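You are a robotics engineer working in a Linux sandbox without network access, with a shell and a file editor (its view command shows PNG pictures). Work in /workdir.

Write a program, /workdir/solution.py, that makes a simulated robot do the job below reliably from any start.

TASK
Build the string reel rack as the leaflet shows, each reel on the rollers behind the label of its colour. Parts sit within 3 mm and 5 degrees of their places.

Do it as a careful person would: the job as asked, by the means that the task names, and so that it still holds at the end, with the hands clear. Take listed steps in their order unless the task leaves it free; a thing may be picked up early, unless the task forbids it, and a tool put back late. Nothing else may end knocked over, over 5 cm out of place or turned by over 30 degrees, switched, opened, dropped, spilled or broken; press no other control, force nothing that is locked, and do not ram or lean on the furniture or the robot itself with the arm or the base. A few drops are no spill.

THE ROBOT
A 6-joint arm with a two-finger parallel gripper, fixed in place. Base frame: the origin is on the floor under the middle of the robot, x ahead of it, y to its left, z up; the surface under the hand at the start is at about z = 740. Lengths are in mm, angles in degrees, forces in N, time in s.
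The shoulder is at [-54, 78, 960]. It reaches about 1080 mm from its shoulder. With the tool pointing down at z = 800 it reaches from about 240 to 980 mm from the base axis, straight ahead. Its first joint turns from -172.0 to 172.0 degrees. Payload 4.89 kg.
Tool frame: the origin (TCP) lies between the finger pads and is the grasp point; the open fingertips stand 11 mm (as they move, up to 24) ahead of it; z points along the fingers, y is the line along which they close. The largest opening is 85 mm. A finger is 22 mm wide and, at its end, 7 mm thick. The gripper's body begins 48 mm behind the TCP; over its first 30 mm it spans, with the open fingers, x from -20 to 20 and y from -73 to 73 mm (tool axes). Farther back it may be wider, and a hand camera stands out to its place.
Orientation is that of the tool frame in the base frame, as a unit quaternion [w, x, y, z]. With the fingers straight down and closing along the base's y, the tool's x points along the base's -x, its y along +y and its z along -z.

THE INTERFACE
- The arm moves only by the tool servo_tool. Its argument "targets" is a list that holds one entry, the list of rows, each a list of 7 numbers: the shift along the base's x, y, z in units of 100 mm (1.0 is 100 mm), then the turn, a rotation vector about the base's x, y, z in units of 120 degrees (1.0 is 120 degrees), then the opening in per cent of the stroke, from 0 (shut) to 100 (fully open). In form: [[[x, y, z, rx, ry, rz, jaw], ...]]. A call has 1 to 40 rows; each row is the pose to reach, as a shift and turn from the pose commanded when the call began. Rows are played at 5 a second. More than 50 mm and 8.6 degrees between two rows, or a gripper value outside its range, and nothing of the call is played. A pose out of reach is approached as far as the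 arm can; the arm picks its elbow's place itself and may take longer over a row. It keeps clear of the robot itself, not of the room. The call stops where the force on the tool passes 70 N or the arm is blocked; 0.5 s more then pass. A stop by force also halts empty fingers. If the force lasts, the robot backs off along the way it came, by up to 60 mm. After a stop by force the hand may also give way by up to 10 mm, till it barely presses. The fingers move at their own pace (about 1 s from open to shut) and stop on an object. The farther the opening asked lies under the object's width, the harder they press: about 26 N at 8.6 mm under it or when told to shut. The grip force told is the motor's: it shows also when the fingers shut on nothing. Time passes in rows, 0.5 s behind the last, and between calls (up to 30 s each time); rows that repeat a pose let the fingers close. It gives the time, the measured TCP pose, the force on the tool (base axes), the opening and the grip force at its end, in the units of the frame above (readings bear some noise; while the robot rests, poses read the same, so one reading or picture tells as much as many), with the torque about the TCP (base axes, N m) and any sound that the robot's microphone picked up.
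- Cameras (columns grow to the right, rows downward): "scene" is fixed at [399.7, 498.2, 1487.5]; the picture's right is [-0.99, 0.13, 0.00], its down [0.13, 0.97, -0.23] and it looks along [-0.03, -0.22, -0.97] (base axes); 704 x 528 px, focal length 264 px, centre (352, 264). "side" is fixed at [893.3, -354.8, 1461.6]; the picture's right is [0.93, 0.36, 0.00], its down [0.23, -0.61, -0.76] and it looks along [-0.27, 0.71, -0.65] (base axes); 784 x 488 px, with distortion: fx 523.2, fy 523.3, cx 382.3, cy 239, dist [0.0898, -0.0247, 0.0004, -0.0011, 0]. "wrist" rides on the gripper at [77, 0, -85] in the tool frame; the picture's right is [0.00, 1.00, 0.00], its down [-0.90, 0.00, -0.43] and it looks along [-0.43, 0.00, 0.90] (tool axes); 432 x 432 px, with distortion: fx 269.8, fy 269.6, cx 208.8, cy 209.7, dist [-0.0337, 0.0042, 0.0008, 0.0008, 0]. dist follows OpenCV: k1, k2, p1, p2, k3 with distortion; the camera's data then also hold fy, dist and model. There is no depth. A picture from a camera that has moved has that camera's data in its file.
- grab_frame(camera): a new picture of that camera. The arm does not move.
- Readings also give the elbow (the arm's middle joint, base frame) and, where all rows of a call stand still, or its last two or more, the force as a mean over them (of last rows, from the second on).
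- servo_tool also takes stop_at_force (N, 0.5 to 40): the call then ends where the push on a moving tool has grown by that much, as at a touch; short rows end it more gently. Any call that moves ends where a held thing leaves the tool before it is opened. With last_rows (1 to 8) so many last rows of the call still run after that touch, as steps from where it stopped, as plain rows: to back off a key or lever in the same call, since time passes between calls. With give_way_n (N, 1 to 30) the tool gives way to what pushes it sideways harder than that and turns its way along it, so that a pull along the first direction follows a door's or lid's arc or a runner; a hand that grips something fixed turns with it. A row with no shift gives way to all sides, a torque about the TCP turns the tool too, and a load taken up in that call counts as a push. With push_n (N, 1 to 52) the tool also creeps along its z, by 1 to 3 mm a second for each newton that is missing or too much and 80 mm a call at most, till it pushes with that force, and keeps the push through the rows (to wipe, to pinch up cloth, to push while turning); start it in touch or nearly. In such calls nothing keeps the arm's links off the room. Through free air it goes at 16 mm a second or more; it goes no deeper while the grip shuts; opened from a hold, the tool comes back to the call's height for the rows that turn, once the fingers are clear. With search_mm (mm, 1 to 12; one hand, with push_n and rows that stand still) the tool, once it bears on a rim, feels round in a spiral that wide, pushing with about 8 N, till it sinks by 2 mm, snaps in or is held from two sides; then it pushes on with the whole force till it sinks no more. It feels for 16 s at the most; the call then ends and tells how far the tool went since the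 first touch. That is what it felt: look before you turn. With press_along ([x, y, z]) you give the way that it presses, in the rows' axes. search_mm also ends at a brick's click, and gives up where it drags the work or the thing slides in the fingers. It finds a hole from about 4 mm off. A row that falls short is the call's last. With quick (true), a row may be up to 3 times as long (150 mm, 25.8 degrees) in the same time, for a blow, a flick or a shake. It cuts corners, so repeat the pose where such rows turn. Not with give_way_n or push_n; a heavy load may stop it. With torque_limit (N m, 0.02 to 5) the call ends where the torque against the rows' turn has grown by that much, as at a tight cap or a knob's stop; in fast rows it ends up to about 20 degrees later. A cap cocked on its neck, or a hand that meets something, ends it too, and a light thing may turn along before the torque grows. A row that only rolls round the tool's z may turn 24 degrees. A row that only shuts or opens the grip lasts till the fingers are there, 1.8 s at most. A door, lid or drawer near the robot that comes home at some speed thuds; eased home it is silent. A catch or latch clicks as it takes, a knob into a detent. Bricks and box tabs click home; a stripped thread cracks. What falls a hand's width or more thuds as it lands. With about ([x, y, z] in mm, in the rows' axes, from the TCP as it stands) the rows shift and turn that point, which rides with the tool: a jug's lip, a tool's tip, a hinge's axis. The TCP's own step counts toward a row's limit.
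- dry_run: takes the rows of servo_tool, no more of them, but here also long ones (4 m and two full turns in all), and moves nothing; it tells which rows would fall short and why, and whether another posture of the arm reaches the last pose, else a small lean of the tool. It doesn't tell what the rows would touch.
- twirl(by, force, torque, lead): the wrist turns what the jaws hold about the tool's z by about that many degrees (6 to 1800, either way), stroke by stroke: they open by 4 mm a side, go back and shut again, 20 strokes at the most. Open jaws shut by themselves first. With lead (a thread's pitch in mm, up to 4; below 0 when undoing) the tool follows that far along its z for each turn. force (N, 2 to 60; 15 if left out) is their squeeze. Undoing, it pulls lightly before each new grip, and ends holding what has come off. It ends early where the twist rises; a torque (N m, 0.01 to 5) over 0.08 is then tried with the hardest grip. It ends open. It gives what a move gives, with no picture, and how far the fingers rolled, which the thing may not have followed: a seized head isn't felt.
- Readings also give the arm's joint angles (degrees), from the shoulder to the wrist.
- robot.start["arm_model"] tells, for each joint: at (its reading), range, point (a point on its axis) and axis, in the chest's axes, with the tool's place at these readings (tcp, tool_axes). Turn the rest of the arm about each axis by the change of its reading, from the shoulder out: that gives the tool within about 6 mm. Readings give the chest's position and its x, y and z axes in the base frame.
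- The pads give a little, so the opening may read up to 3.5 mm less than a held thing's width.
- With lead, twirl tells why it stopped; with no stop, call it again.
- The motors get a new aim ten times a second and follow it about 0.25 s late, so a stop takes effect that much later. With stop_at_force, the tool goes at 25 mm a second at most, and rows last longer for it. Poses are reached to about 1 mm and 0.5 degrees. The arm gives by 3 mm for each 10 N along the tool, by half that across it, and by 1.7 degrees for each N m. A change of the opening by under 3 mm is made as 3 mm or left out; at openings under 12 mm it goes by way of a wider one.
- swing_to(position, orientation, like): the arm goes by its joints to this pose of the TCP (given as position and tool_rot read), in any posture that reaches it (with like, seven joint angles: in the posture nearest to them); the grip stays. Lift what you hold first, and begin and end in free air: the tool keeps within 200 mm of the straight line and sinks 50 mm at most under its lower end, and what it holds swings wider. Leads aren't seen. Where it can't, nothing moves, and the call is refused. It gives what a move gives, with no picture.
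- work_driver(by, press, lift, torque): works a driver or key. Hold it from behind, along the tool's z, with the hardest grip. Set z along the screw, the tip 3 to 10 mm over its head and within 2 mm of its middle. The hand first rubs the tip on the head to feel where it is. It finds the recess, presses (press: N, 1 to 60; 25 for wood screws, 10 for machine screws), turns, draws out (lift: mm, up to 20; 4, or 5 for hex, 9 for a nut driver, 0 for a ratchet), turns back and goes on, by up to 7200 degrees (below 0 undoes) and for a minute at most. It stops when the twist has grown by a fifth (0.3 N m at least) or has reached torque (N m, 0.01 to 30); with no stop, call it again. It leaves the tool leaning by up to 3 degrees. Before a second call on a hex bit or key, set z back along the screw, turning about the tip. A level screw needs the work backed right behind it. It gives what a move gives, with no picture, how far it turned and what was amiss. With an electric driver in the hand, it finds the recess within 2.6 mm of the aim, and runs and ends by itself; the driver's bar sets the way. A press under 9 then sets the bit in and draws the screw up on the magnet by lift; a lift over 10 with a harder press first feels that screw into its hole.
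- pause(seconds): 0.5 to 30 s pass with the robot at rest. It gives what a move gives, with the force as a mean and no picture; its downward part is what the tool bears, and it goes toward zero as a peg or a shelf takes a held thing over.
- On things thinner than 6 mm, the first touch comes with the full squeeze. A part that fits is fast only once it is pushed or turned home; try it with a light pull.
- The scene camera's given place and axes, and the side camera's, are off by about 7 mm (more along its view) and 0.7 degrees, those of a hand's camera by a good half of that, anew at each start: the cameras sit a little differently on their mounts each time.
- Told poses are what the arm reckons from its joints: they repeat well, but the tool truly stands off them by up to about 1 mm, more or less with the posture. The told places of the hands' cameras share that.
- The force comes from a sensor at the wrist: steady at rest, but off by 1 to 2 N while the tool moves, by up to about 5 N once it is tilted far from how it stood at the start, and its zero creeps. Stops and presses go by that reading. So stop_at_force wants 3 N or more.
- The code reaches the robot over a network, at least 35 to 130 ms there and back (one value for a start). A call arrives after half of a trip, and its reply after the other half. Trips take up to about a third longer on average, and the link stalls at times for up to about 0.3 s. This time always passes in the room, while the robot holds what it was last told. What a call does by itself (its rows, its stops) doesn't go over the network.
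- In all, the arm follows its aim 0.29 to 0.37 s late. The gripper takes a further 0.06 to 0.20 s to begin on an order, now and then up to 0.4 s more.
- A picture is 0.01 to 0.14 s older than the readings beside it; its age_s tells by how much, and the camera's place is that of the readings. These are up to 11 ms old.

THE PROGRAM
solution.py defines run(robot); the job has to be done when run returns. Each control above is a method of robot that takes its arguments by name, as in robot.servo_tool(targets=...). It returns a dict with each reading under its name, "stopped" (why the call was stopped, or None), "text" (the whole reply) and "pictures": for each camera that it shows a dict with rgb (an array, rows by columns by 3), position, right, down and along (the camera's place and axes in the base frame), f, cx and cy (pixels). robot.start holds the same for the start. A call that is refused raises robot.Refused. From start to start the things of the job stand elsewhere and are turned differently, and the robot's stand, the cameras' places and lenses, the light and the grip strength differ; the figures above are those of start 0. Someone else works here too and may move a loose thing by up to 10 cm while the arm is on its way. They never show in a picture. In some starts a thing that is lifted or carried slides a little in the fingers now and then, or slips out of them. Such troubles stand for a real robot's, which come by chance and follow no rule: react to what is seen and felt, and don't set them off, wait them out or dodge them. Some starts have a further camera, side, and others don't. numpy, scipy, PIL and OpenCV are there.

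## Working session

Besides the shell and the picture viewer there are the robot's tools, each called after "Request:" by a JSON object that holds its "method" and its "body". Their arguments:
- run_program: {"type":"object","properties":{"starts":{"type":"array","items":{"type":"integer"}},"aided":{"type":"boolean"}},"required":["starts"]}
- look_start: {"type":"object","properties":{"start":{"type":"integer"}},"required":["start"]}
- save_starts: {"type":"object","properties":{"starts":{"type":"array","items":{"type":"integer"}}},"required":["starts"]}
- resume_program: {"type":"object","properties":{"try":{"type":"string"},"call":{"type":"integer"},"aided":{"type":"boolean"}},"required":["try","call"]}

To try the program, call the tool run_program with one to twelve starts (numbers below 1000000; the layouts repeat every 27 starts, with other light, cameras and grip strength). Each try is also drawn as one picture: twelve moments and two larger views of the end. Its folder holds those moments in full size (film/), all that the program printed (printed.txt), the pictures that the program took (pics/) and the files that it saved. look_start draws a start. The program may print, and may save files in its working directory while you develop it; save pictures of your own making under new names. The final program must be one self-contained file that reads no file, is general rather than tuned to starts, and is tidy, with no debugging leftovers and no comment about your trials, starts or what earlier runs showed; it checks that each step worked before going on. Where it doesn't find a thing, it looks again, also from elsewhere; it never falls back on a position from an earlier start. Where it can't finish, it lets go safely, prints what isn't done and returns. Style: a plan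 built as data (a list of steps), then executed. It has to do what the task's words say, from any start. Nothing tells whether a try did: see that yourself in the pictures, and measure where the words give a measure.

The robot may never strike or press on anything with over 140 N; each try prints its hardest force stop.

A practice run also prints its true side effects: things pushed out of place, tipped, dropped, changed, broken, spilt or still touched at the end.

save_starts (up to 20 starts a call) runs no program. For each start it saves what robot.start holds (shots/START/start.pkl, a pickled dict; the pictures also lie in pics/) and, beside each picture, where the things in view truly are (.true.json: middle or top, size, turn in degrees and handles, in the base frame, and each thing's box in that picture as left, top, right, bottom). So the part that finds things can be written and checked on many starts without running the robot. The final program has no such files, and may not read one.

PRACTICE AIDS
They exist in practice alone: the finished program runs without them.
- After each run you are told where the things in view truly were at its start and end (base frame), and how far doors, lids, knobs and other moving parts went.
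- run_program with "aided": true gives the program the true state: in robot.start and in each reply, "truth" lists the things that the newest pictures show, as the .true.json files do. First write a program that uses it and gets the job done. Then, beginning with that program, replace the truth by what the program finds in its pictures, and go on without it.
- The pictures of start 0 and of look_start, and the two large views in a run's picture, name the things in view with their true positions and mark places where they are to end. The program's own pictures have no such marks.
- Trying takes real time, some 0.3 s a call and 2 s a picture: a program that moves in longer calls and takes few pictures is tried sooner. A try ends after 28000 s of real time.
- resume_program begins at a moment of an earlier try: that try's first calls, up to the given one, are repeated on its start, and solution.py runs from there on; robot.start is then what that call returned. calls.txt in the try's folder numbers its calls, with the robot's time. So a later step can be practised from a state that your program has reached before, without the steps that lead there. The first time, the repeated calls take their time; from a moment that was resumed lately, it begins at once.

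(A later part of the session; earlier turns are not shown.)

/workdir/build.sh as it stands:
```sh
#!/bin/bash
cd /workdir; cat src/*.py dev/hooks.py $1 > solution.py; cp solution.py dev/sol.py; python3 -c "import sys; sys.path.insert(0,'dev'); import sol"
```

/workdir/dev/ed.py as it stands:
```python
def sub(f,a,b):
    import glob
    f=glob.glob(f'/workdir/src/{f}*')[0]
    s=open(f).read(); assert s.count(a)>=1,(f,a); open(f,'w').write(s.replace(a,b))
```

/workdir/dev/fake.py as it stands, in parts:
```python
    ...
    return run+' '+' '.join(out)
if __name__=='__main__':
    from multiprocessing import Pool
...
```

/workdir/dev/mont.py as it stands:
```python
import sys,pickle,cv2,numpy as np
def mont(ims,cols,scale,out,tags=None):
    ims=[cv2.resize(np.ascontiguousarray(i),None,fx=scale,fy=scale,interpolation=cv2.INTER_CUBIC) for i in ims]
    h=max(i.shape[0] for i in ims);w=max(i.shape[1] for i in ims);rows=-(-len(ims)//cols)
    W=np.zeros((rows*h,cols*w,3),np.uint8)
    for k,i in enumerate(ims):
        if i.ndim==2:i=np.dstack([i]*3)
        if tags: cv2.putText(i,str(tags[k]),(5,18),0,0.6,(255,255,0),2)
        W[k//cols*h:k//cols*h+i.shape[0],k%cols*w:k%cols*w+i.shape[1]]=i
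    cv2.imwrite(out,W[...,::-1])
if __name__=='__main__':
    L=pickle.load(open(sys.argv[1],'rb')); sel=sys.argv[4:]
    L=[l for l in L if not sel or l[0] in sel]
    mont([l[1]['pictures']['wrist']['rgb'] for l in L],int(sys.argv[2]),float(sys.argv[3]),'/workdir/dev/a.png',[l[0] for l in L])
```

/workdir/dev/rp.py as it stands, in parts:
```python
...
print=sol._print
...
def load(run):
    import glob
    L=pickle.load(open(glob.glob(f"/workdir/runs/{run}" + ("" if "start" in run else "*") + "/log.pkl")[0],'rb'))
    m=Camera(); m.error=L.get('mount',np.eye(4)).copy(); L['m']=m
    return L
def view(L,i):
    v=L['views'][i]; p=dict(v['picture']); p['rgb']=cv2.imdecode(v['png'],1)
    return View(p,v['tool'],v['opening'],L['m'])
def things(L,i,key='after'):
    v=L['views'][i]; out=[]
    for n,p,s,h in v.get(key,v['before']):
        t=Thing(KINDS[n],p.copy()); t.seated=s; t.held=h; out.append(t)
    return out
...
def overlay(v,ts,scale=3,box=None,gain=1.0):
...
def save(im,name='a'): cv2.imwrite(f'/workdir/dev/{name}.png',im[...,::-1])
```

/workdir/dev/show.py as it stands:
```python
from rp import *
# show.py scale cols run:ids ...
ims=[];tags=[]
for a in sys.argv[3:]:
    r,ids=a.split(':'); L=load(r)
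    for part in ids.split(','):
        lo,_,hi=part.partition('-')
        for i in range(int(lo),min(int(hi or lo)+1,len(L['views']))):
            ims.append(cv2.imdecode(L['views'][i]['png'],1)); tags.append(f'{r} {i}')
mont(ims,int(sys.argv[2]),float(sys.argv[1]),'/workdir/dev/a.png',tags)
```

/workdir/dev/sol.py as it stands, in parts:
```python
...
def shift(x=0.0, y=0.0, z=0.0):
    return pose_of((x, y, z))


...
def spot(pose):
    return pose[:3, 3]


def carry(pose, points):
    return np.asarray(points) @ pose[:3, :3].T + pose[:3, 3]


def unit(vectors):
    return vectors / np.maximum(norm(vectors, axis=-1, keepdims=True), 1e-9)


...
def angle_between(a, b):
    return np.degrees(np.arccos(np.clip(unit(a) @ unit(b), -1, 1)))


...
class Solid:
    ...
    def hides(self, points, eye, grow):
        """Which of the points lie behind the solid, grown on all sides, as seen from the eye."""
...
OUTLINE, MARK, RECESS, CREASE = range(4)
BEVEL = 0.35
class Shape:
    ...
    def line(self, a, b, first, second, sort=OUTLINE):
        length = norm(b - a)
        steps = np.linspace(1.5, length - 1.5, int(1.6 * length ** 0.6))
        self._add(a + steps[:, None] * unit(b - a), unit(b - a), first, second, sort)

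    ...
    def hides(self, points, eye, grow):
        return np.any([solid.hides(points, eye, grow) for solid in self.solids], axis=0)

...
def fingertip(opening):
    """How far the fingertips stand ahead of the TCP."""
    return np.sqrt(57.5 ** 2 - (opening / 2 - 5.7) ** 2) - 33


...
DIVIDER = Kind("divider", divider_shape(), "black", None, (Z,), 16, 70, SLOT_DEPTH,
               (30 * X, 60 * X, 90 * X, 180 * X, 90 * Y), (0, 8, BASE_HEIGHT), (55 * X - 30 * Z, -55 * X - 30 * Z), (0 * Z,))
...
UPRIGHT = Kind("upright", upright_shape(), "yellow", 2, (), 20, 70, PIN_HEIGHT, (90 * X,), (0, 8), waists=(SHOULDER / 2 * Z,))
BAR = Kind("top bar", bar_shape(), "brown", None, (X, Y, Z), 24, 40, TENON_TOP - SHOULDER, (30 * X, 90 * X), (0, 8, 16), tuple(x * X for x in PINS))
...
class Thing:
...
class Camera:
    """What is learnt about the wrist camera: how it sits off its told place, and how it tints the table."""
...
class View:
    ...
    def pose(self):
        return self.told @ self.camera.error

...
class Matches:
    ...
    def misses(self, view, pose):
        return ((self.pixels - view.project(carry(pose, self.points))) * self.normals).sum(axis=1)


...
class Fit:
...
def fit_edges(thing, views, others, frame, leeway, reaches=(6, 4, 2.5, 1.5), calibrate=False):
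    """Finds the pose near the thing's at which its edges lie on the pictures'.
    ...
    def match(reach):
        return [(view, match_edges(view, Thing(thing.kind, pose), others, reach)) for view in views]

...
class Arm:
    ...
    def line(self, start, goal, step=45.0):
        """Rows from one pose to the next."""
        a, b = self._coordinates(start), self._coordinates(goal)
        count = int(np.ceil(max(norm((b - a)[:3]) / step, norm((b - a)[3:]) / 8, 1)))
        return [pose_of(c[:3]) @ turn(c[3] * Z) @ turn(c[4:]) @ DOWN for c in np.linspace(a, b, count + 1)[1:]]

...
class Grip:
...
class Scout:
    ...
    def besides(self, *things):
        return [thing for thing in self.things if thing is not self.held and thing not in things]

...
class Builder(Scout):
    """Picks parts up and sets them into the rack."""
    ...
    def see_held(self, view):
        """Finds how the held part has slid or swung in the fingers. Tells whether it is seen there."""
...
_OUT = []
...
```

```bash
cd /workdir/dev; grep -E "^\[(15[4-9]|16[0-9])\]" ../runs/017_start0/trace.txt | cut -c1-200; cat > t.py <<'E'
from rp import *
L=load('017_start0')
for k in (160,161,162,163,164): 
    n,kw,r=L['calls'][k]; print(k+1,n,r.get('position'),r.get('grip_width'),len(kw.get('targets',[[]])[0]))
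print(np.array(L['calls'][162][1]['targets'][0])[::2])
E
python3 t.py; python3 show.py 0.9 4 017_start0:55-58
```

```text
[154] view 48
[154] reviewed divider 0.74 [ 0.18 -0.14  0.31]
[154] == step divider into slot 3 2
[154] choice 21.36
[154] grip divider [629.64 150.27 795.52] [-23.29  -0.02  19.29] lean 45.05 30 [0. 0. 1.]
[156] view 49
[156] fit part 0.97 148 [ 0.01 -0.35 -0.12] [-0.17  0.   -0.  ]
[159] gripped 16.1 [2.2 1.8 1.7] [-0.11  0.07  0.14]
[160]    true black divider [629.0, 150.0, 865.0] -140.0 90 in tool [ 3.5 -0.7 30.4] w 16.1
[161] view 50
[161] fit held 1.0 64 [-0.05  0.1   0.59] [-0.06 -0.09  0.08] centre [ 2.57  0.11 30.84]
[162] view 51
[162] fit held 1.0 64 [0.05 0.01 0.08] [-0.03 -0.    0.01] centre [ 2.62  0.14 30.93]
[162] choice 6.41
[162] set aside [630. 150. 740.] 300
[163] TEXT ['heard: thud', 'stopped in row 14: the held thing left the tool; the commanded pose is now the measured one']
[163]    true black divider [549.0, 2.0, 490.0] -179.0 27 in tool [-332.5 -143.   310.2] w 0.0
[163] PRINT divider into slot 3: stopped in row 14: the held thing left the tool
[164] TEXT ['heard: thud, thud']
[164]    true black divider [491.0, -9.0, 8.0] 7.0 90 in tool [-619.4 -197.4  697.9] w 0.0
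[168] view 52
161 grab_frame None None 0
162 grab_frame None None 0
163 servo_tool [639.3, 131.6, 939.8] 0.0 19
164 servo_tool [639.5, 131.5, 939.6] 0.0 2
165 servo_tool [639.5, 131.5, 939.6] 24.1 2
[[ 0.    0.    0.25 -0.   -0.    0.    0.  ]
 [ 0.02 -0.03  0.5   0.05  0.04 -0.01  0.  ]
 [ 0.06 -0.09  0.5   0.15  0.12 -0.02  0.  ]
 [ 0.1  -0.15  0.5   0.25  0.19 -0.03  0.  ]
 [ 0.14 -0.21  0.5   0.35  0.27 -0.05  0.  ]
 [ 0.18 -0.27  0.5   0.45  0.34 -0.06  0.  ]
 [ 0.22 -0.33  0.5   0.56  0.4  -0.06  0.  ]
 [ 0.24 -0.36  0.15  0.61  0.43 -0.07  0.  ]
 [ 0.24 -0.36 -0.54  0.61  0.43 -0.07  0.  ]
 [ 0.24 -0.36 -0.54  0.61  0.43 -0.07  0.  ]]
```

View /workdir/runs/017_start0/film.png

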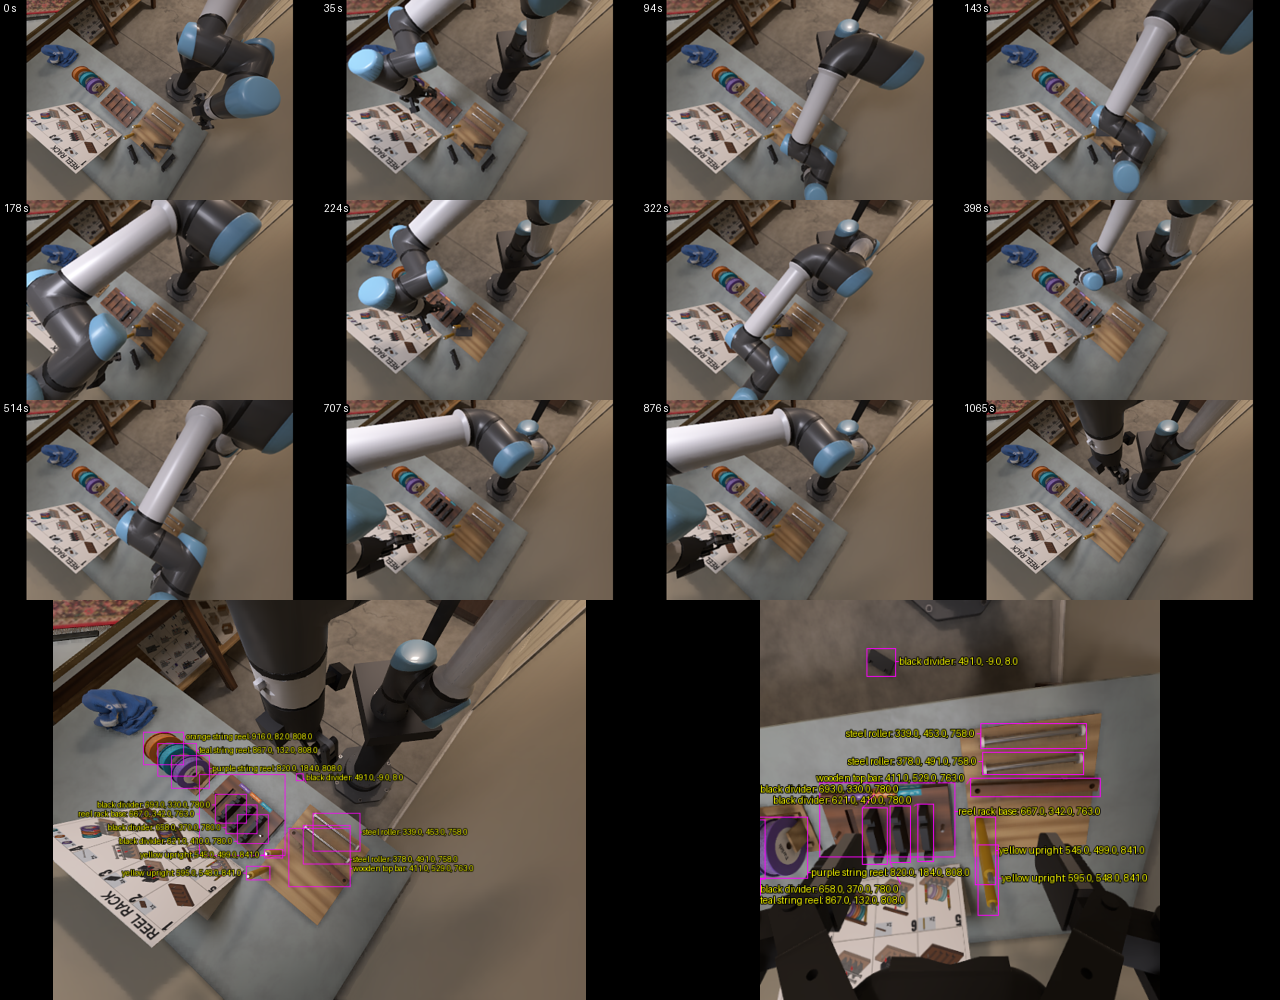

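```bash
cd /workdir/dev; cat > seqs.py <<'E'
# collects held sequences with truth
from rp import *
import glob,os
out=[]
for d in sorted(glob.glob('/workdir/runs/0*')):
    run=os.path.basename(d)
    try: L=load(run)
    except Exception as e: continue
    if 'mount' not in L: continue
    last=-9;n=0
    for i,vv in enumerate(L['views']):
        if not vv.get('truth') or 'before' not in vv: continue
        try: ts=things(L,i,'before')
        except Exception: continue
        h=[t for t in ts if t.held]
        if not h: continue
        h=h[0]
        tc=[t for t in vv['truth'] if h.kind.name.split()[0] in t['name']]
        t=min(tc,key=lambda t:norm(np.array(t['centre'])-h.centre)) if tc else None
        if i!=last+1: out.append(dict(run=run,kind=h.kind.name,mount=L['mount'],views=[],ids=[],truth=[])); n+=1
        last=i
        out[-1]['views'].append({k:v for k,v in vv.items() if k!='truth'}); out[-1]['ids'].append(i); out[-1]['truth'].append(t)
        out[-1].setdefault('base',[]).append([t for t in vv['truth'] if t['name']=='reel rack base'])
pickle.dump(out,open('seqs.pkl','wb'))
import collections
print(collections.Counter(s['kind'] for s in out), collections.Counter(s['run'][:3] for s in out), sum(len(s['ids']) for s in out))
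E
python3 seqs.py; cat relerr.py | head -40; cat slips.py | head -30
```

```text
Counter({'divider': 350, 'upright': 74, 'roller': 73, 'teal reel': 35, 'top bar': 34, 'orange reel': 33, 'purple reel': 33}) Counter({'017': 161, '010': 140, '013': 139, '016': 96, '012': 55, '009': 24, '011': 11, '008': 6}) 1708
from rp import *
import glob,os
# believed vs true held divider, relative to base / tool
for d in sorted(sum((glob.glob(f'/workdir/runs/{a}*') for a in sys.argv[1:]),[])):
    try: L=load(os.path.basename(d))
    except Exception as e: continue
    out=[]
    for i,v in enumerate(L['views']):
        if not v['truth']: continue
        ts=things(L,i); h=[t for t in ts if t.held and t.kind is DIVIDER]
        if not h: continue
        h=h[0]
        tr=[t for t in v['truth'] if t['name']=='black divider']
        if not tr: continue
        t=min(tr,key=lambda t:norm(np.array(t['centre'])-h.centre))
        T=inv(v['tool'])
        a=carry(T,t['centre']); b=carry(T,h.centre)
        base=[t for t in ts if t.kind is BASE][0]; tb=[t for t in true_things(L,i) if t.kind is BASE]
        rel=''
        if tb and norm((base.centre-h.centre)[:2])<100:
            e=carry(inv(tb[0].pose),t['centre'])-carry(inv(base.pose),h.centre)
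            rel=' REL '+str((T[:3,:3]@base.pose[:3,:3]@e).round(1))
        out.append(f"{i} true {a.round(1)} err {(a-b).round(1)}{rel}")
    print(os.path.basename(d)); print('\n'.join(out[:40]))
import glob,re,sys
for d in sorted(sum([glob.glob(f'../runs/{a}*') for a in sys.argv[1:]],[])):
    out=[];cur=None
    for l in open(d+'/trace.txt'):
        m=re.match(r'\[\d+\] grip ([a-z ]+) ',l)
        if m: cur=[m.group(1).split()[-1][:2],0.0,'']; out.append(cur)
        m=re.match(r'\[\d+\] fit held ([\d.]+) \d+ \[([^\]]*)\]',l)
        if m and cur and float(m.group(1))>0.4 and not cur[2]: cur[1]+=float(m.group(2).split()[2])
        if cur and 'inserted' in l: cur[2]+='.' 
        if cur and 'PRINT' in l and ('left the tool' in l or 'slipped' in l or 'slid' in l): cur[2]+='!OUT'
    print(d[8:],' '.join(f"{k}{'' if abs(s)<2 else round(s)}{t if t!='.' else ''}" for k,s,t in out)[:130])
```

```bash
cd /workdir/dev; cat > hv.py <<'E'
# evaluates Builder.see_held of the current build on logged sequences: hv.py tag [kinds]
from rp import *
from multiprocessing import Pool
import types
cv2.setNumThreads(1)
S=pickle.load(open('seqs.pkl','rb'))
def one(k,show=None):
    s=S[k]; m=Camera(); m.error=s['mount'].copy(); L=dict(views=s['views'],m=m); rows=[]
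    b=Builder.__new__(Builder); b.holds=lambda:True
    for i in range(min(len(s['views']),12)):
        ts=things(L,i,'before'); h=[t for t in ts if t.held][0]; v=view(L,i)
        if i==0:
            b.in_hand=inv(v.tool)@h.pose
            direct=h.kind.spin_axis in (0,1) or h.pose[2,2]>.99 or h.kind is BAR and h.pose[2,2]<-.99
            b.grip=Grip(inv(b.in_hand),h.kind.width,0,Z,direct,b.in_hand.copy()); b.settled=b.in_hand.copy()
        if s['views'][i]['opening']<h.kind.width-6: break
        b.things,b.held=ts,h; h.pose=v.tool@b.in_hand
        seen=b.see_held(v); sup=float(sol._OUT[-1].split()[3]); t=s['truth'][i]
        if show is not None: show.append(overlay(v,[h],3,(130,90,290,410),2.0))
        if t is None: continue
        e=carry(inv(v.tool),t['centre'])-carry(b.in_hand,93*Z if h.kind is UPRIGHT else h.kind.shape.centre)
        w=v.tool[:3,:3]@e; ax=unit(np.cross(v.tool[:3,1],-Z))
        tilt=min(angle_between(h.pose[:3,2],Z),angle_between(h.pose[:3,2],-Z))
        te=tilt-min(t.get('tilt',0),180-t.get('tilt',0)) if h.kind.spin_axis in (None,2) else 0
        if i==0 and (norm(e)>35 or t.get('tilt',0)>170 and h.kind is DIVIDER and direct): break
        rows.append((k,i,direct,w@ax,w[2],te,sup))
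    return rows
def report(R,worst=6):
    for kind in sorted({S[int(k)]['kind'].split()[-1] for k in R[:,0]}):
      for direct in (1,0):
        a=R[[S[int(k)]['kind'].split()[-1]==kind for k in R[:,0]]]; a=a[a[:,2]==direct]
        if not len(a): continue
        r=lambda c:np.sqrt((np.minimum(abs(a[:,c]),5)**2).mean())
        bad=(abs(a[:,3])>2)|(abs(a[:,4])>2.5)|(abs(a[:,5])>2.2)
        print('%-8s %d n %4d  x %.2f/%.2f z %.2f/%.2f tilt %.2f  bad %d (x %d z %d t %d) sup p2 %.2f'%(kind,direct,len(a),a[:,3].mean(),r(3),a[:,4].mean(),r(4),r(5),bad.sum(),(abs(a[:,3])>2).sum(),(abs(a[:,4])>2.5).sum(),(abs(a[:,5])>2.2).sum(),np.percentile(a[:,6],2)))
        if direct and worst:
            ks=sorted(set(a[bad,0].astype(int)),key=lambda k:-abs(a[a[:,0]==k][:,3:6]).max())[:worst]
            for k in ks: print('     ',k,S[k]['run'],' '.join('%.1f,%.1f,%.0f'%tuple(x[3:6]) for x in a[a[:,0]==k][:9]))
if __name__=='__main__':
    ks=[k for k,s in enumerate(S) if s['run']>='010' and (len(sys.argv)<3 or s['kind'].split()[-1] in sys.argv[2:]) and not (s['run'][:3]=='016' and s['kind']=='divider')]
    with Pool(2) as p: R=np.array(sum(p.map(one,ks,4),[]),float)
    np.save(f'hv_{sys.argv[1]}.npy',R); report(R)
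E
export OMP_NUM_THREADS=1 OPENBLAS_NUM_THREADS=1; time python3 hv.py v0
```

```text
bar      1 n   62  x 2.11/2.28 z -0.03/1.72 tilt 1.45  bad 22 (x 12 z 11 t 5) sup p2 0.59
      380 016_start11 0.7,-4.0,-18 0.9,-4.1,-18 0.1,-4.4,-17
      186 012_start11 0.8,-2.6,-16 -0.1,-2.6,-16
      248 013_start1 10.3,0.2,0 9.9,0.1,0 10.7,-0.0,0 10.5,2.6,0 11.0,2.0,0 11.2,2.5,0 11.4,2.1,0 11.0,2.0,0 11.5,1.9,0
      145 010_start6 -0.3,5.1,2
      63 010_start15 1.1,-3.4,0
      169 010_start8 0.9,-3.0,0
divider  1 n  370  x 0.62/1.33 z 2.37/2.07 tilt 0.94  bad 79 (x 43 z 72 t 15) sup p2 0.08
      305 013_start15 1.0,1.4,0 0.1,1.0,-1 2.7,22.8,-0 2.7,23.8,-0 2.8,23.1,0 3.3,23.0,0 3.0,23.1,0 2.8,22.7,0 3.2,23.2,0
      303 013_start15 0.5,0.2,0 0.7,0.8,0 -0.2,21.7,1 -0.3,21.9,1 -0.3,21.9,0 -0.9,21.7,0 -0.3,21.9,0 0.4,21.5,0 0.0,22.0,0
      306 013_start15 0.8,2.1,0 0.5,0.7,0 0.1,18.8,-0 -0.0,18.5,-0 0.1,18.0,0 0.1,18.5,0 0.4,18.6,-1 0.7,18.4,-1 0.4,18.9,0
      304 013_start15 1.5,2.0,0 0.8,0.7,0 2.4,15.8,-0 1.8,16.3,-0 1.8,16.2,0 2.1,16.1,-0 1.3,16.1,0 2.1,16.2,-0 1.7,16.1,0
      112 010_start26 -2.7,7.3,6
      518 017_start17 1.7,6.6,0 1.0,2.4,1
divider  0 n  245  x 0.25/0.88 z -0.15/0.97 tilt 1.41  bad 33 (x 5 z 11 t 24) sup p2 0.33
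reel     1 n  202  x 0.27/0.70 z 0.17/0.81 tilt 0.00  bad 5 (x 1 z 4 t 0) sup p2 0.60
      47 010_start13 -0.0,4.6,0 0.7,4.8,0
      48 010_start13 1.0,4.1,0 0.9,4.0,0
      140 010_start6 2.2,0.4,0
roller   1 n   99  x -0.16/0.48 z -0.66/0.91 tilt 0.00  bad 0 (x 0 z 0 t 0) sup p2 0.61
upright  1 n  219  x 0.32/0.93 z -0.87/1.25 tilt 0.35  bad 13 (x 11 z 11 t 0) sup p2 0.49
      470 016_start9 3.6,-11.7,0 3.1,-16.3,0 2.9,-16.4,-1 3.0,-10.8,-0 2.9,-11.1,-1 1.8,-1.0,-2 2.1,-1.0,-1 1.9,-4.5,-2 2.7,-4.6,-0
      264 013_start10 0.2,-0.1,0 1.2,3.7,1 1.1,-0.4,0
      50 010_start13 -0.9,-0.1,0 -3.0,-0.5,1
upright  0 n    6  x 16.23/4.56 z -3.42/2.11 tilt 0.15  bad 6 (x 5 z 1 t 0) sup p2 0.91
real	3m50.594s
user	7m34.230s
sys	0m1.051s
```

```bash
cd /workdir; cp -r src src_017; cd dev; cat > t.py <<'E'
from ed import sub
sub('10','''        rows = rows[~self.hides(rows[:, :3], eye, -0.15)]
''','''        rows = rows[~self.hides(rows[:, :3], eye, -0.15)]
        if 'm' in V and len(self.solids) > 1:
            before_itself = self.hides(eye + 3 * (rows[:, :3] + 0.7 * rows[:, 6:9] - eye), eye, -0.15)
            rows[before_itself & (rows[:, 9] == OUTLINE), 9] = MARK
''')
sub('10','''TABLE = 740.0
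''','''import os; V = os.environ.get("V", "")
TABLE = 740.0
''')
sub('10','''                self.line(corner, corner - depth * normal, before, after)
''','''                self.line(corner, corner - depth * normal, before, after)
            elif 'c' in V:
                self.line(corner, corner - depth * normal, before, after, CREASE)
''')
sub('30','''    borne_out = np.concatenate([(matches.found & (abs(matches.misses(view, pose)) < 1))[matches.sorts != CREASE]
                                for view, matches in match(2.5)])
    return Fit(borne_out.sum() / max(len(borne_out), 10), len(borne_out), pose)''','''    matched = match(2.5)
    hits = np.concatenate([matches.hits(view, pose) for view, matches in matched])
    sure = np.concatenate([matches.sorts != CREASE for _, matches in matched])
    crosswise = np.concatenate([abs(matches.normals[:, 1]) > 0.7 for _, matches in matched])
    return Fit(hits[sure].sum() / max(sure.sum(), 10), sure.sum(), pose, hits[crosswise].sum() / (crosswise.sum() + 5))''')
sub('30','''    pose: np.ndarray = field(compare=False)
''','''    pose: np.ndarray = field(compare=False)
    crosswise: float = field(compare=False)
''')
sub('30','''* self.normals).sum(axis=1)
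''','''* self.normals).sum(axis=1)

    def hits(self, view, pose):
        """Which edges lie within a pixel or half a millimetre of the model's."""
        scale = view.focal[0] / norm(carry(pose, self.points) - spot(view.pose), axis=1)
        return self.found & (abs(self.misses(view, pose)) < np.maximum(1, scale / 2 * ('t' in V)))
''')
sub('80','''        def fit_from(pose, swing, doubt):
            fit = fit_edges(Thing(part.kind, pose), [view], self.besides(), pads, (along, 0.2, 1, 0.2, swing, 0.2), (4, 2.5, 1.5))
            return replace(fit, support=fit.support - doubt)
''','''        if 'a' in V: part.pose = view.tool @ self.settled
        still = []
        def fit_from(pose, swing, doubt):
            fit = fit_edges(Thing(part.kind, pose), [view], self.besides(), pads, (along if doubt or 'x' not in V else min(along, .3), 0.2, 1 if doubt or 'z' not in V else 0.15, 0.2, swing, 0.2), (4, 2.5, 1.5))
            w = 0.5 * ('w' in V)
            fit = replace(fit, support=(1 - w) * fit.support + w * fit.crosswise - doubt)
            if not doubt: still.append(fit)
            return fit
''')
sub('80','''            part.pose, self.in_hand = fit.pose, inv(view.tool) @ fit.pose
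''','''            part.pose, self.in_hand = fit.pose, inv(view.tool) @ fit.pose
            if fit is not still[0]: self.settled = self.in_hand
''')
E
python3 t.py; sed -i "s/and not (s\['run'\]\[:3\]=='016'/and s['run']!='013_start15' and not (s['run'][:3]=='016'/" hv.py; cd ..; ./build.sh; cd dev; export OMP_NUM_THREADS=1 OPENBLAS_NUM_THREADS=1; for v in _ az azt aztmcw; do echo "V=$v"; V=$v python3 hv.py $v divider; done
```

```text
V=_
divider  1 n  321  x 0.54/1.28 z 0.23/1.34 tilt 1.00  bad 39 (x 27 z 32 t 15) sup p2 0.45
      112 010_start26 -2.7,7.3,6
      518 017_start17 1.7,6.6,0 1.0,2.4,1
      606 017_start6 0.2,-0.0,0 -0.3,-3.1,5 0.6,4.3,-6
      555 017_start20 2.6,2.3,3 3.5,3.0,-2 4.5,3.7,-4 4.4,2.9,-3 5.1,4.1,-4 5.5,3.0,-4 4.2,3.1,-2 5.1,3.3,-1 4.8,3.2,-1
      551 017_start20 0.8,0.1,0 1.8,1.3,1 3.3,3.0,-3 3.4,2.5,-2 3.7,4.3,-4 2.9,3.4,-4 2.8,5.0,-5 2.7,4.8,-5 4.3,3.4,-2
      596 017_start5 0.8,4.5,-1
divider  0 n  245  x 0.25/0.88 z -0.15/0.97 tilt 1.41  bad 33 (x 5 z 11 t 24) sup p2 0.33
V=az
divider  1 n  321  x 0.54/1.07 z 0.44/1.20 tilt 0.69  bad 44 (x 27 z 20 t 11) sup p2 0.45
      282 013_start13 0.1,0.1,0 -0.9,-0.3,0 -0.5,7.6,-2 -0.5,7.4,-2 -0.7,7.4,2 -0.4,7.4,2 -0.5,6.5,2 -0.3,6.7,2
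      112 010_start26 -2.7,7.3,6
      518 017_start17 1.7,6.6,0 1.0,2.4,1
      551 017_start20 1.1,0.6,0 2.1,1.6,1 3.1,1.7,-0 2.6,0.6,-0 3.0,1.7,-2 2.4,0.7,-0 2.9,2.3,-1 2.4,2.0,-1 2.5,1.4,-1
      534 017_start2 0.4,4.0,0 1.3,0.5,0
      555 017_start20 2.6,2.3,3 3.3,2.5,-2 3.2,3.0,-4 2.4,2.3,-3 2.0,3.1,1 2.1,2.4,1 1.8,0.3,-0 2.8,0.8,0 2.3,0.6,1
divider  0 n  245  x 0.25/0.89 z -0.23/0.88 tilt 1.45  bad 34 (x 5 z 9 t 25) sup p2 0.35
V=azt
divider  1 n  321  x 0.43/0.95 z 0.27/1.15 tilt 0.67  bad 31 (x 16 z 18 t 11) sup p2 0.46
      282 013_start13 0.1,0.1,0 -0.9,-0.3,0 -0.5,7.6,-2 -0.5,7.4,-2 -0.7,7.4,2 -0.4,7.4,2 -0.5,6.5,2 -0.3,6.7,2
      598 017_start5 0.3,0.2,0 0.6,6.1,0
      112 010_start26 -0.8,4.5,3
      624 017_start7 1.0,4.2,0 0.5,-0.6,0
      551 017_start20 1.1,0.6,0 0.5,0.4,0 1.8,1.0,-1 1.9,0.7,-1 2.7,1.3,0 2.2,0.5,-0 2.3,1.6,-1 1.8,1.3,-1 3.3,2.2,-1
      555 017_start20 2.6,2.3,3 3.3,2.5,-2 3.2,3.0,-4 2.4,2.3,-3 2.0,3.1,1 2.1,2.4,1 0.3,-1.0,-0 0.6,-0.3,0 0.4,-0.9,2
divider  0 n  245  x 0.24/0.87 z -0.24/0.86 tilt 1.39  bad 31 (x 4 z 7 t 24) sup p2 0.42
V=aztmcw
divider  1 n  321  x 0.32/0.76 z -0.34/0.90 tilt 0.60  bad 11 (x 5 z 6 t 5) sup p2 0.49
      282 013_start13 -0.2,-0.7,0 -1.0,-0.5,0 -0.4,-9.1,4 -0.4,-9.3,4 -0.0,-9.3,4 0.3,-9.3,4 -0.9,-2.1,4 -0.6,-1.4,0
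      624 017_start7 2.0,7.7,0 1.9,7.1,0
      269 013_start12 2.4,-0.3,0 -1.0,0.1,0
      498 017_start12 2.2,0.1,0 -0.3,-0.1,1 -0.1,-0.5,-1 -0.5,0.1,-1
      499 017_start12 2.2,0.1,0
      149 010_start7 2.0,0.1,0
divider  0 n  245  x 0.24/0.87 z -0.25/0.87 tilt 1.40  bad 28 (x 3 z 7 t 24) sup p2 0.44
```

```bash
cd /workdir/dev; cat > hs.py <<'E'
from hv import *
ims=[]
for a in sys.argv[1:]:
    k,ids=a.split(':'); sh=[]; r=one(int(k),sh); print(np.array(r)[:,1:])
    ims+=[sh[int(i)] for i in ids.split(',')]
save(np.hstack(ims))
E
V=aztmcw python3 hs.py 282:1,2,3 624:0,1
```

```text
[[ 0.    1.   -0.17 -0.72  0.19  0.85]
 [ 1.    1.   -0.99 -0.53  0.17  0.84]
 [ 2.    1.   -0.43 -9.06  4.07  0.47]
 [ 3.    1.   -0.42 -9.28  4.07  0.47]
 [ 4.    1.   -0.01 -9.31  3.64  0.6 ]
 [ 5.    1.    0.34 -9.3   3.61  0.56]
 [ 6.    1.   -0.92 -2.06  3.77  0.61]
 [ 7.    1.   -0.65 -1.35  0.35  0.63]]
[[0.   1.   2.   7.69 0.07 0.63]
 [1.   1.   1.86 7.11 0.15 0.5 ]]
```

View /workdir/dev/a.png

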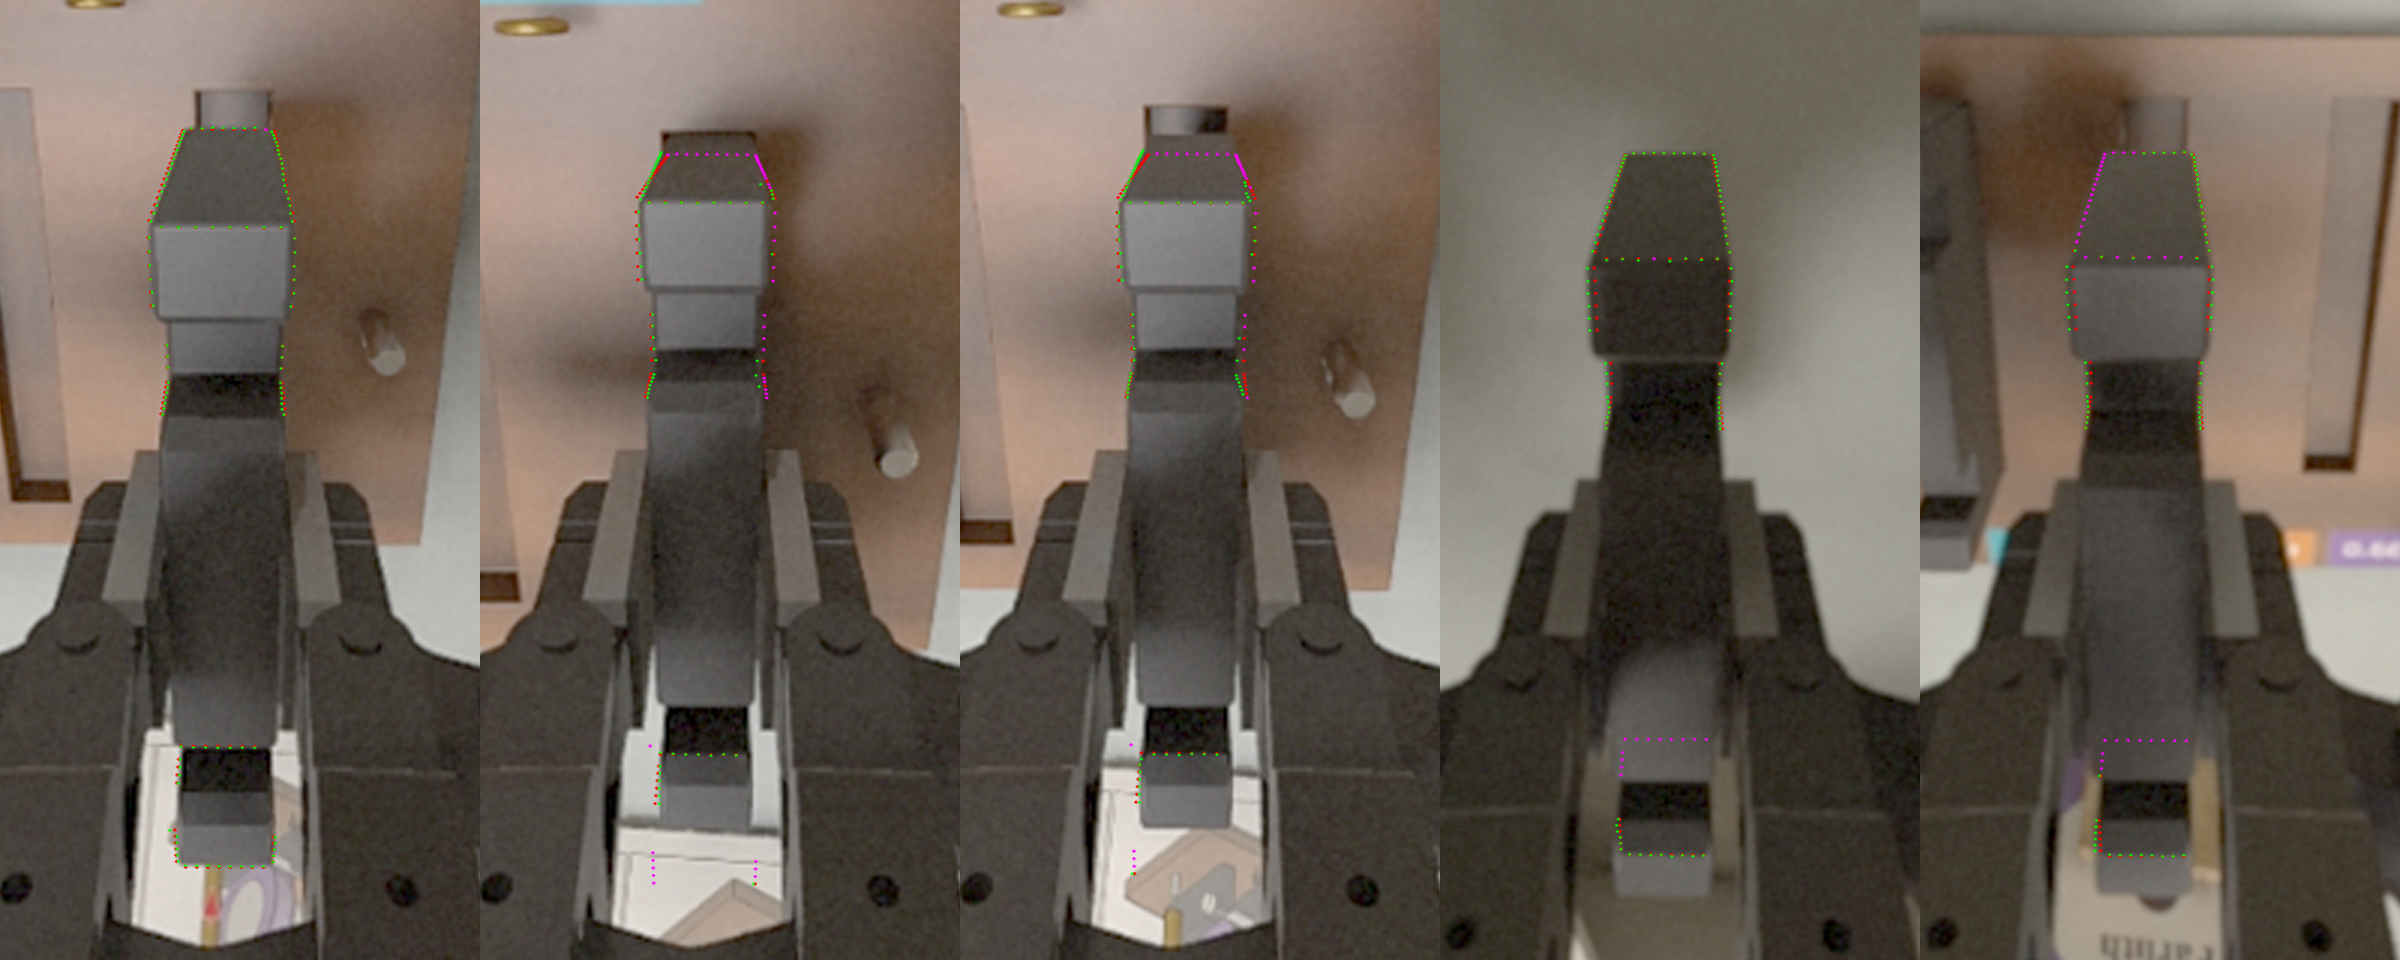

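```bash
cd /workdir/dev; cat > t.py <<'E'
from ed import sub
sub('10','''        points = points - BEVEL * (sorts == CREASE) * np.where(facing[0] > facing[1], second, first)
''','''        if 'b' in V:
            near, far = np.where(facing[0] > facing[1], (first, second), (second, first))
            points = points - BEVEL * (sorts == CREASE) * (far - near * (far * near).sum(axis=1, keepdims=True))
        else:
            points = points - BEVEL * (sorts == CREASE) * np.where(facing[0] > facing[1], second, first)
''')
sub('10','''                self.line(corner, corner - depth * normal, before, after, CREASE)
''','''                lifted = corner + BEVEL * (before + after) * 0.6
                self.line(lifted, lifted - depth * normal, before, after, CREASE)
''')
E
python3 t.py; cd ..; ./build.sh; cd dev; export OMP_NUM_THREADS=1 OPENBLAS_NUM_THREADS=1; for v in aztmcwb aztmwb tmcwb; do echo "V=$v"; V=$v python3 hv.py $v divider; done; V=aztmcwb python3 hs.py 282:1,2,3 624:0,1
```

```text
V=aztmcwb
divider  1 n  321  x 0.35/0.79 z -0.03/0.63 tilt 0.39  bad 9 (x 8 z 2 t 0) sup p2 0.49
      624 017_start7 2.1,7.9,0 2.0,7.4,0
      551 017_start20 0.6,0.4,1 1.1,0.2,1 1.4,0.5,-1 1.1,-0.5,-1 1.3,0.5,-0 0.8,-0.3,-1 1.8,1.4,-1 1.3,1.1,-1 2.5,1.2,-1
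      498 017_start12 2.2,0.0,0 -0.1,0.2,0 0.2,-0.2,0 -0.2,0.4,-0
      269 013_start12 2.2,-0.3,0 -1.2,0.1,0
      499 017_start12 2.1,0.2,0
divider  0 n  245  x 0.24/0.88 z -0.23/0.86 tilt 1.39  bad 27 (x 3 z 7 t 23) sup p2 0.42
V=aztmwb
divider  1 n  321  x 0.43/0.89 z 0.05/0.85 tilt 0.40  bad 14 (x 10 z 7 t 0) sup p2 0.50
      624 017_start7 2.1,7.9,0 2.0,7.3,0
      498 017_start12 2.2,0.0,0 0.4,7.1,0 0.3,6.7,0 -0.1,7.3,-0
      555 017_start20 1.0,-1.1,1 0.9,-1.1,1 0.7,-0.6,-0 0.5,-1.2,0 1.3,-0.3,-1 1.6,-1.0,-1 2.3,1.8,-2 3.2,2.3,-0 2.7,2.1,-1
      269 013_start12 2.3,-0.3,0 -1.2,0.1,0
      499 017_start12 2.1,0.1,0
divider  0 n  245  x 0.22/0.88 z -0.24/0.91 tilt 1.41  bad 28 (x 3 z 8 t 24) sup p2 0.44
V=tmcwb
divider  1 n  321  x 0.26/0.88 z -0.15/0.73 tilt 0.57  bad 16 (x 14 z 4 t 2) sup p2 0.49
      624 017_start7 2.1,7.9,0 2.7,1.9,2
      606 017_start6 0.0,-0.2,0 -0.8,-3.6,4 1.2,3.3,-4
      551 017_start20 -0.1,-0.5,0 0.2,-0.8,0 1.7,0.9,-1 1.8,0.5,-1 2.3,1.5,-1 1.7,0.7,-1 2.8,2.5,-1 2.3,2.1,-1 3.4,2.0,-1
      555 017_start20 0.2,-1.3,0 0.4,-1.0,0 1.3,-0.5,-1 1.3,-0.7,-1 1.7,0.3,-2 2.5,0.1,-2 1.1,0.4,-1 1.9,1.0,-1 1.4,1.0,-0
      269 013_start12 2.4,0.0,0 -1.1,0.3,0
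      498 017_start12 2.1,-0.2,0 -1.0,-0.4,0 -0.9,-0.9,0 -1.2,-0.3,-0
divider  0 n  245  x 0.24/0.83 z -0.21/0.82 tilt 1.36  bad 27 (x 3 z 7 t 23) sup p2 0.43
[[ 0.    1.    0.3   0.05  0.21  0.86]
 [ 1.    1.   -0.81 -0.33  0.18  0.86]
 [ 2.    1.    0.33  1.52  1.25  0.45]
 [ 3.    1.    0.47  1.28  1.25  0.62]
 [ 4.    1.    0.59  1.29  0.82  0.62]
 [ 5.    1.    0.72  1.28  0.8   0.69]
 [ 6.    1.    0.58  0.4   0.97  0.57]
 [ 7.    1.    0.56  0.29  0.97  0.68]]
[[0.   1.   2.09 7.94 0.07 0.58]
 [1.   1.   1.98 7.35 0.16 0.41]]
```

View /workdir/dev/a.png

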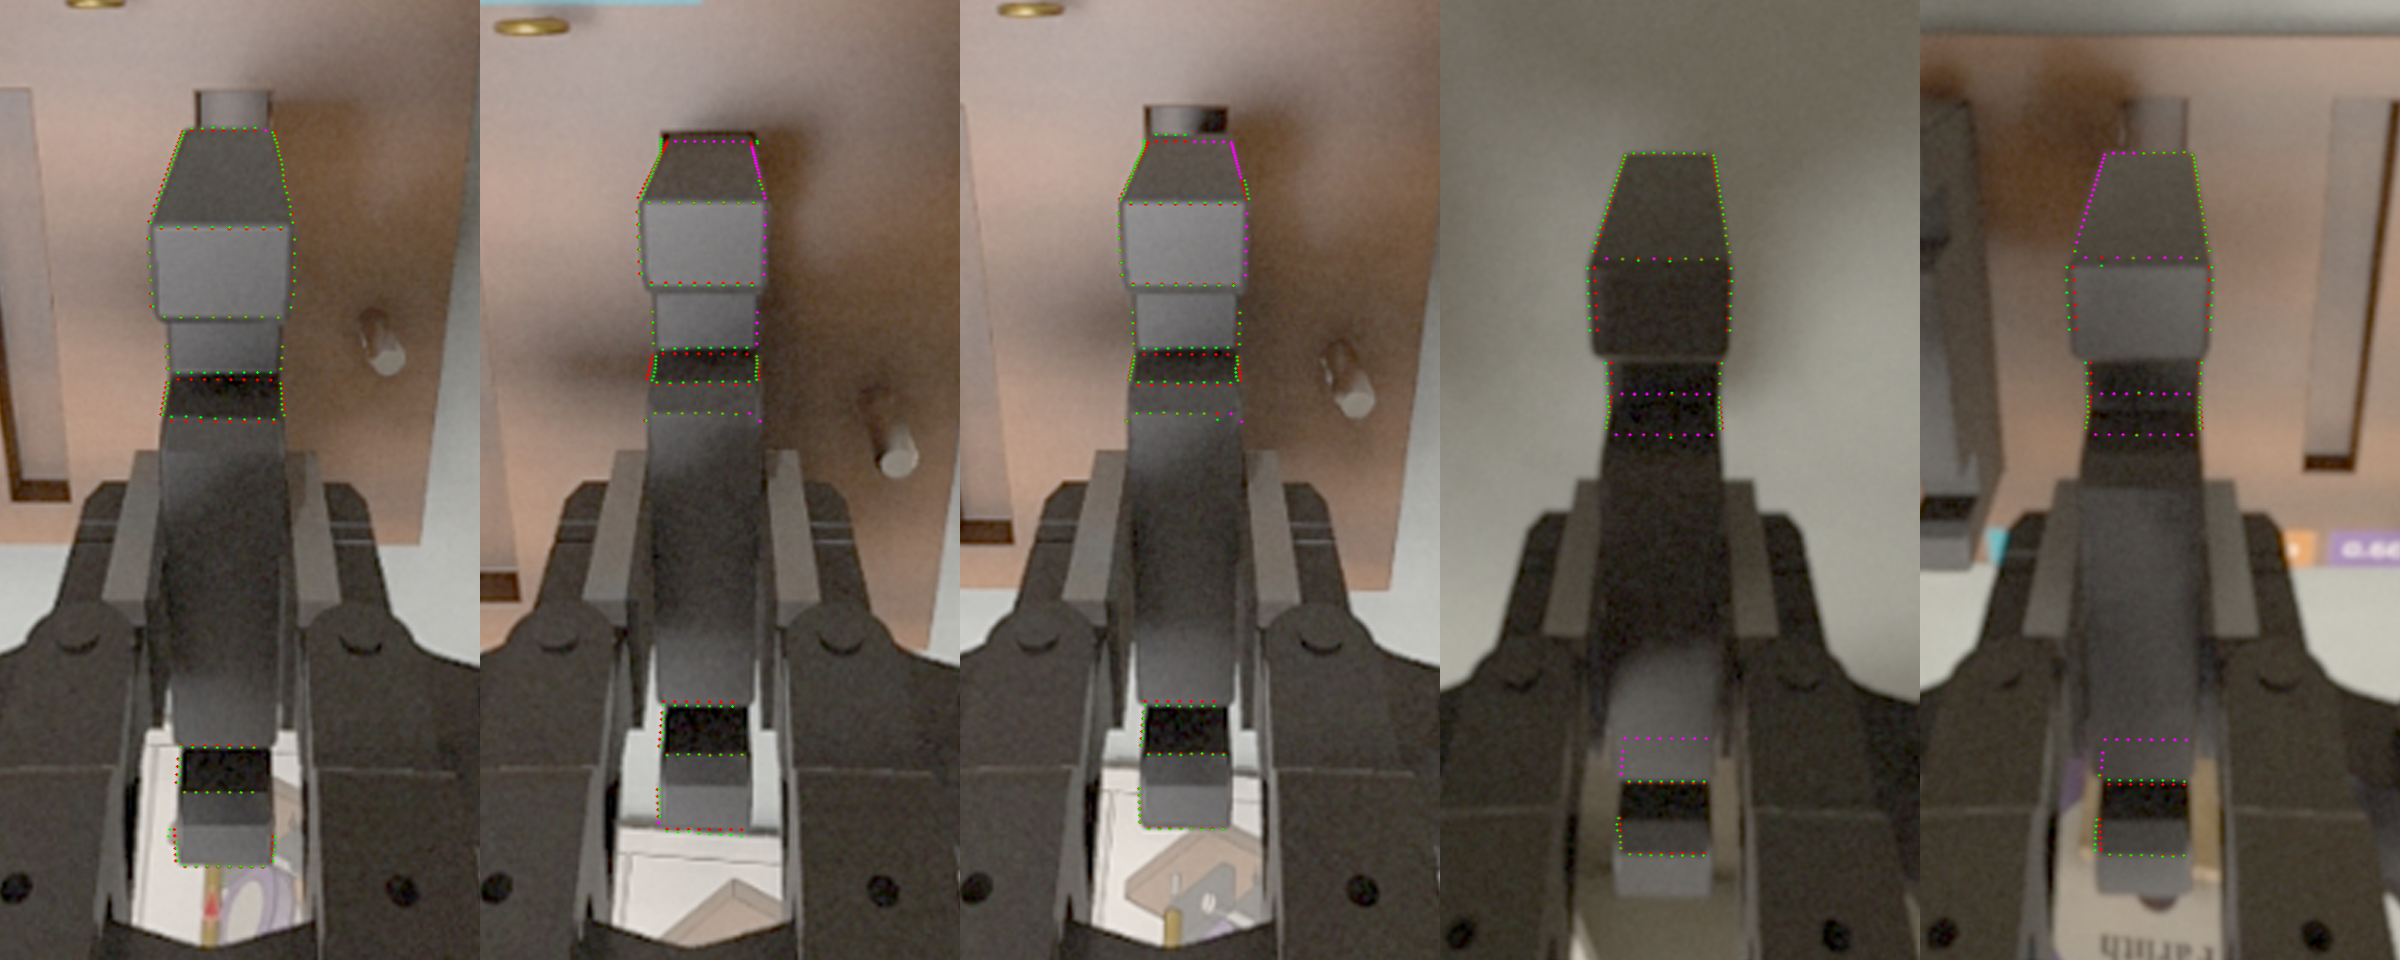

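```bash
cd /workdir/dev; cat > t.py <<'E'
from hv import *
s=S[624]; m=Camera(); m.error=s['mount'].copy(); L=dict(views=s['views'],m=m)
ts=things(L,0,'before'); h=[t for t in ts if t.held][0]; v=view(L,0); pads=v.tool@shift(z=fingertip(16)-8)
print(carry(inv(v.tool),h.centre),carry(inv(v.tool),s['truth'][0]['centre']),s['truth'][0]['tilt'])
ims=[overlay(v,[h],3,(130,90,290,410),2.0)]
for dx in (-2,-1,0,1,2):
  for dz in (0,2):
    f=fit_edges(Thing(DIVIDER,pads@shift(dx,0,dz)@inv(pads)@h.pose),[v],[],pads,(1,.2,.15,.2,.03,.2),(4,2.5,1.5)); print(dx,dz,round(f.support,2),round(f.crosswise,2),carry(inv(v.tool),spot(f.pose)))
    if dz==0 and dx in(0,2): ims.append(overlay(v,[Thing(DIVIDER,f.pose)],3,(130,90,290,410),2.0))
save(np.hstack(ims))
E
V=aztmcwb python3 t.py
```

```text
[ 0.18  0.   25.42] [ 0.98 -0.37 25.3 ] 0
-2 0 0.74 0.34 [-0.61 -0.09 25.42]
-2 2 0.69 0.1 [-1.34 -0.07 27.42]
-1 0 0.7 0.28 [-0.15 -0.08 25.44]
-1 2 0.78 0.28 [-0.25 -0.05 27.43]
0 0 0.76 0.38 [ 0.13 -0.07 25.41]
0 2 0.77 0.39 [ 0.36 -0.05 27.43]
1 0 0.69 0.32 [ 0.92 -0.04 25.43]
1 2 0.77 0.38 [ 0.54 -0.04 27.43]
2 0 0.59 0.2 [ 1.07 -0.03 25.42]
2 2 0.75 0.36 [ 0.6  -0.04 27.42]
```

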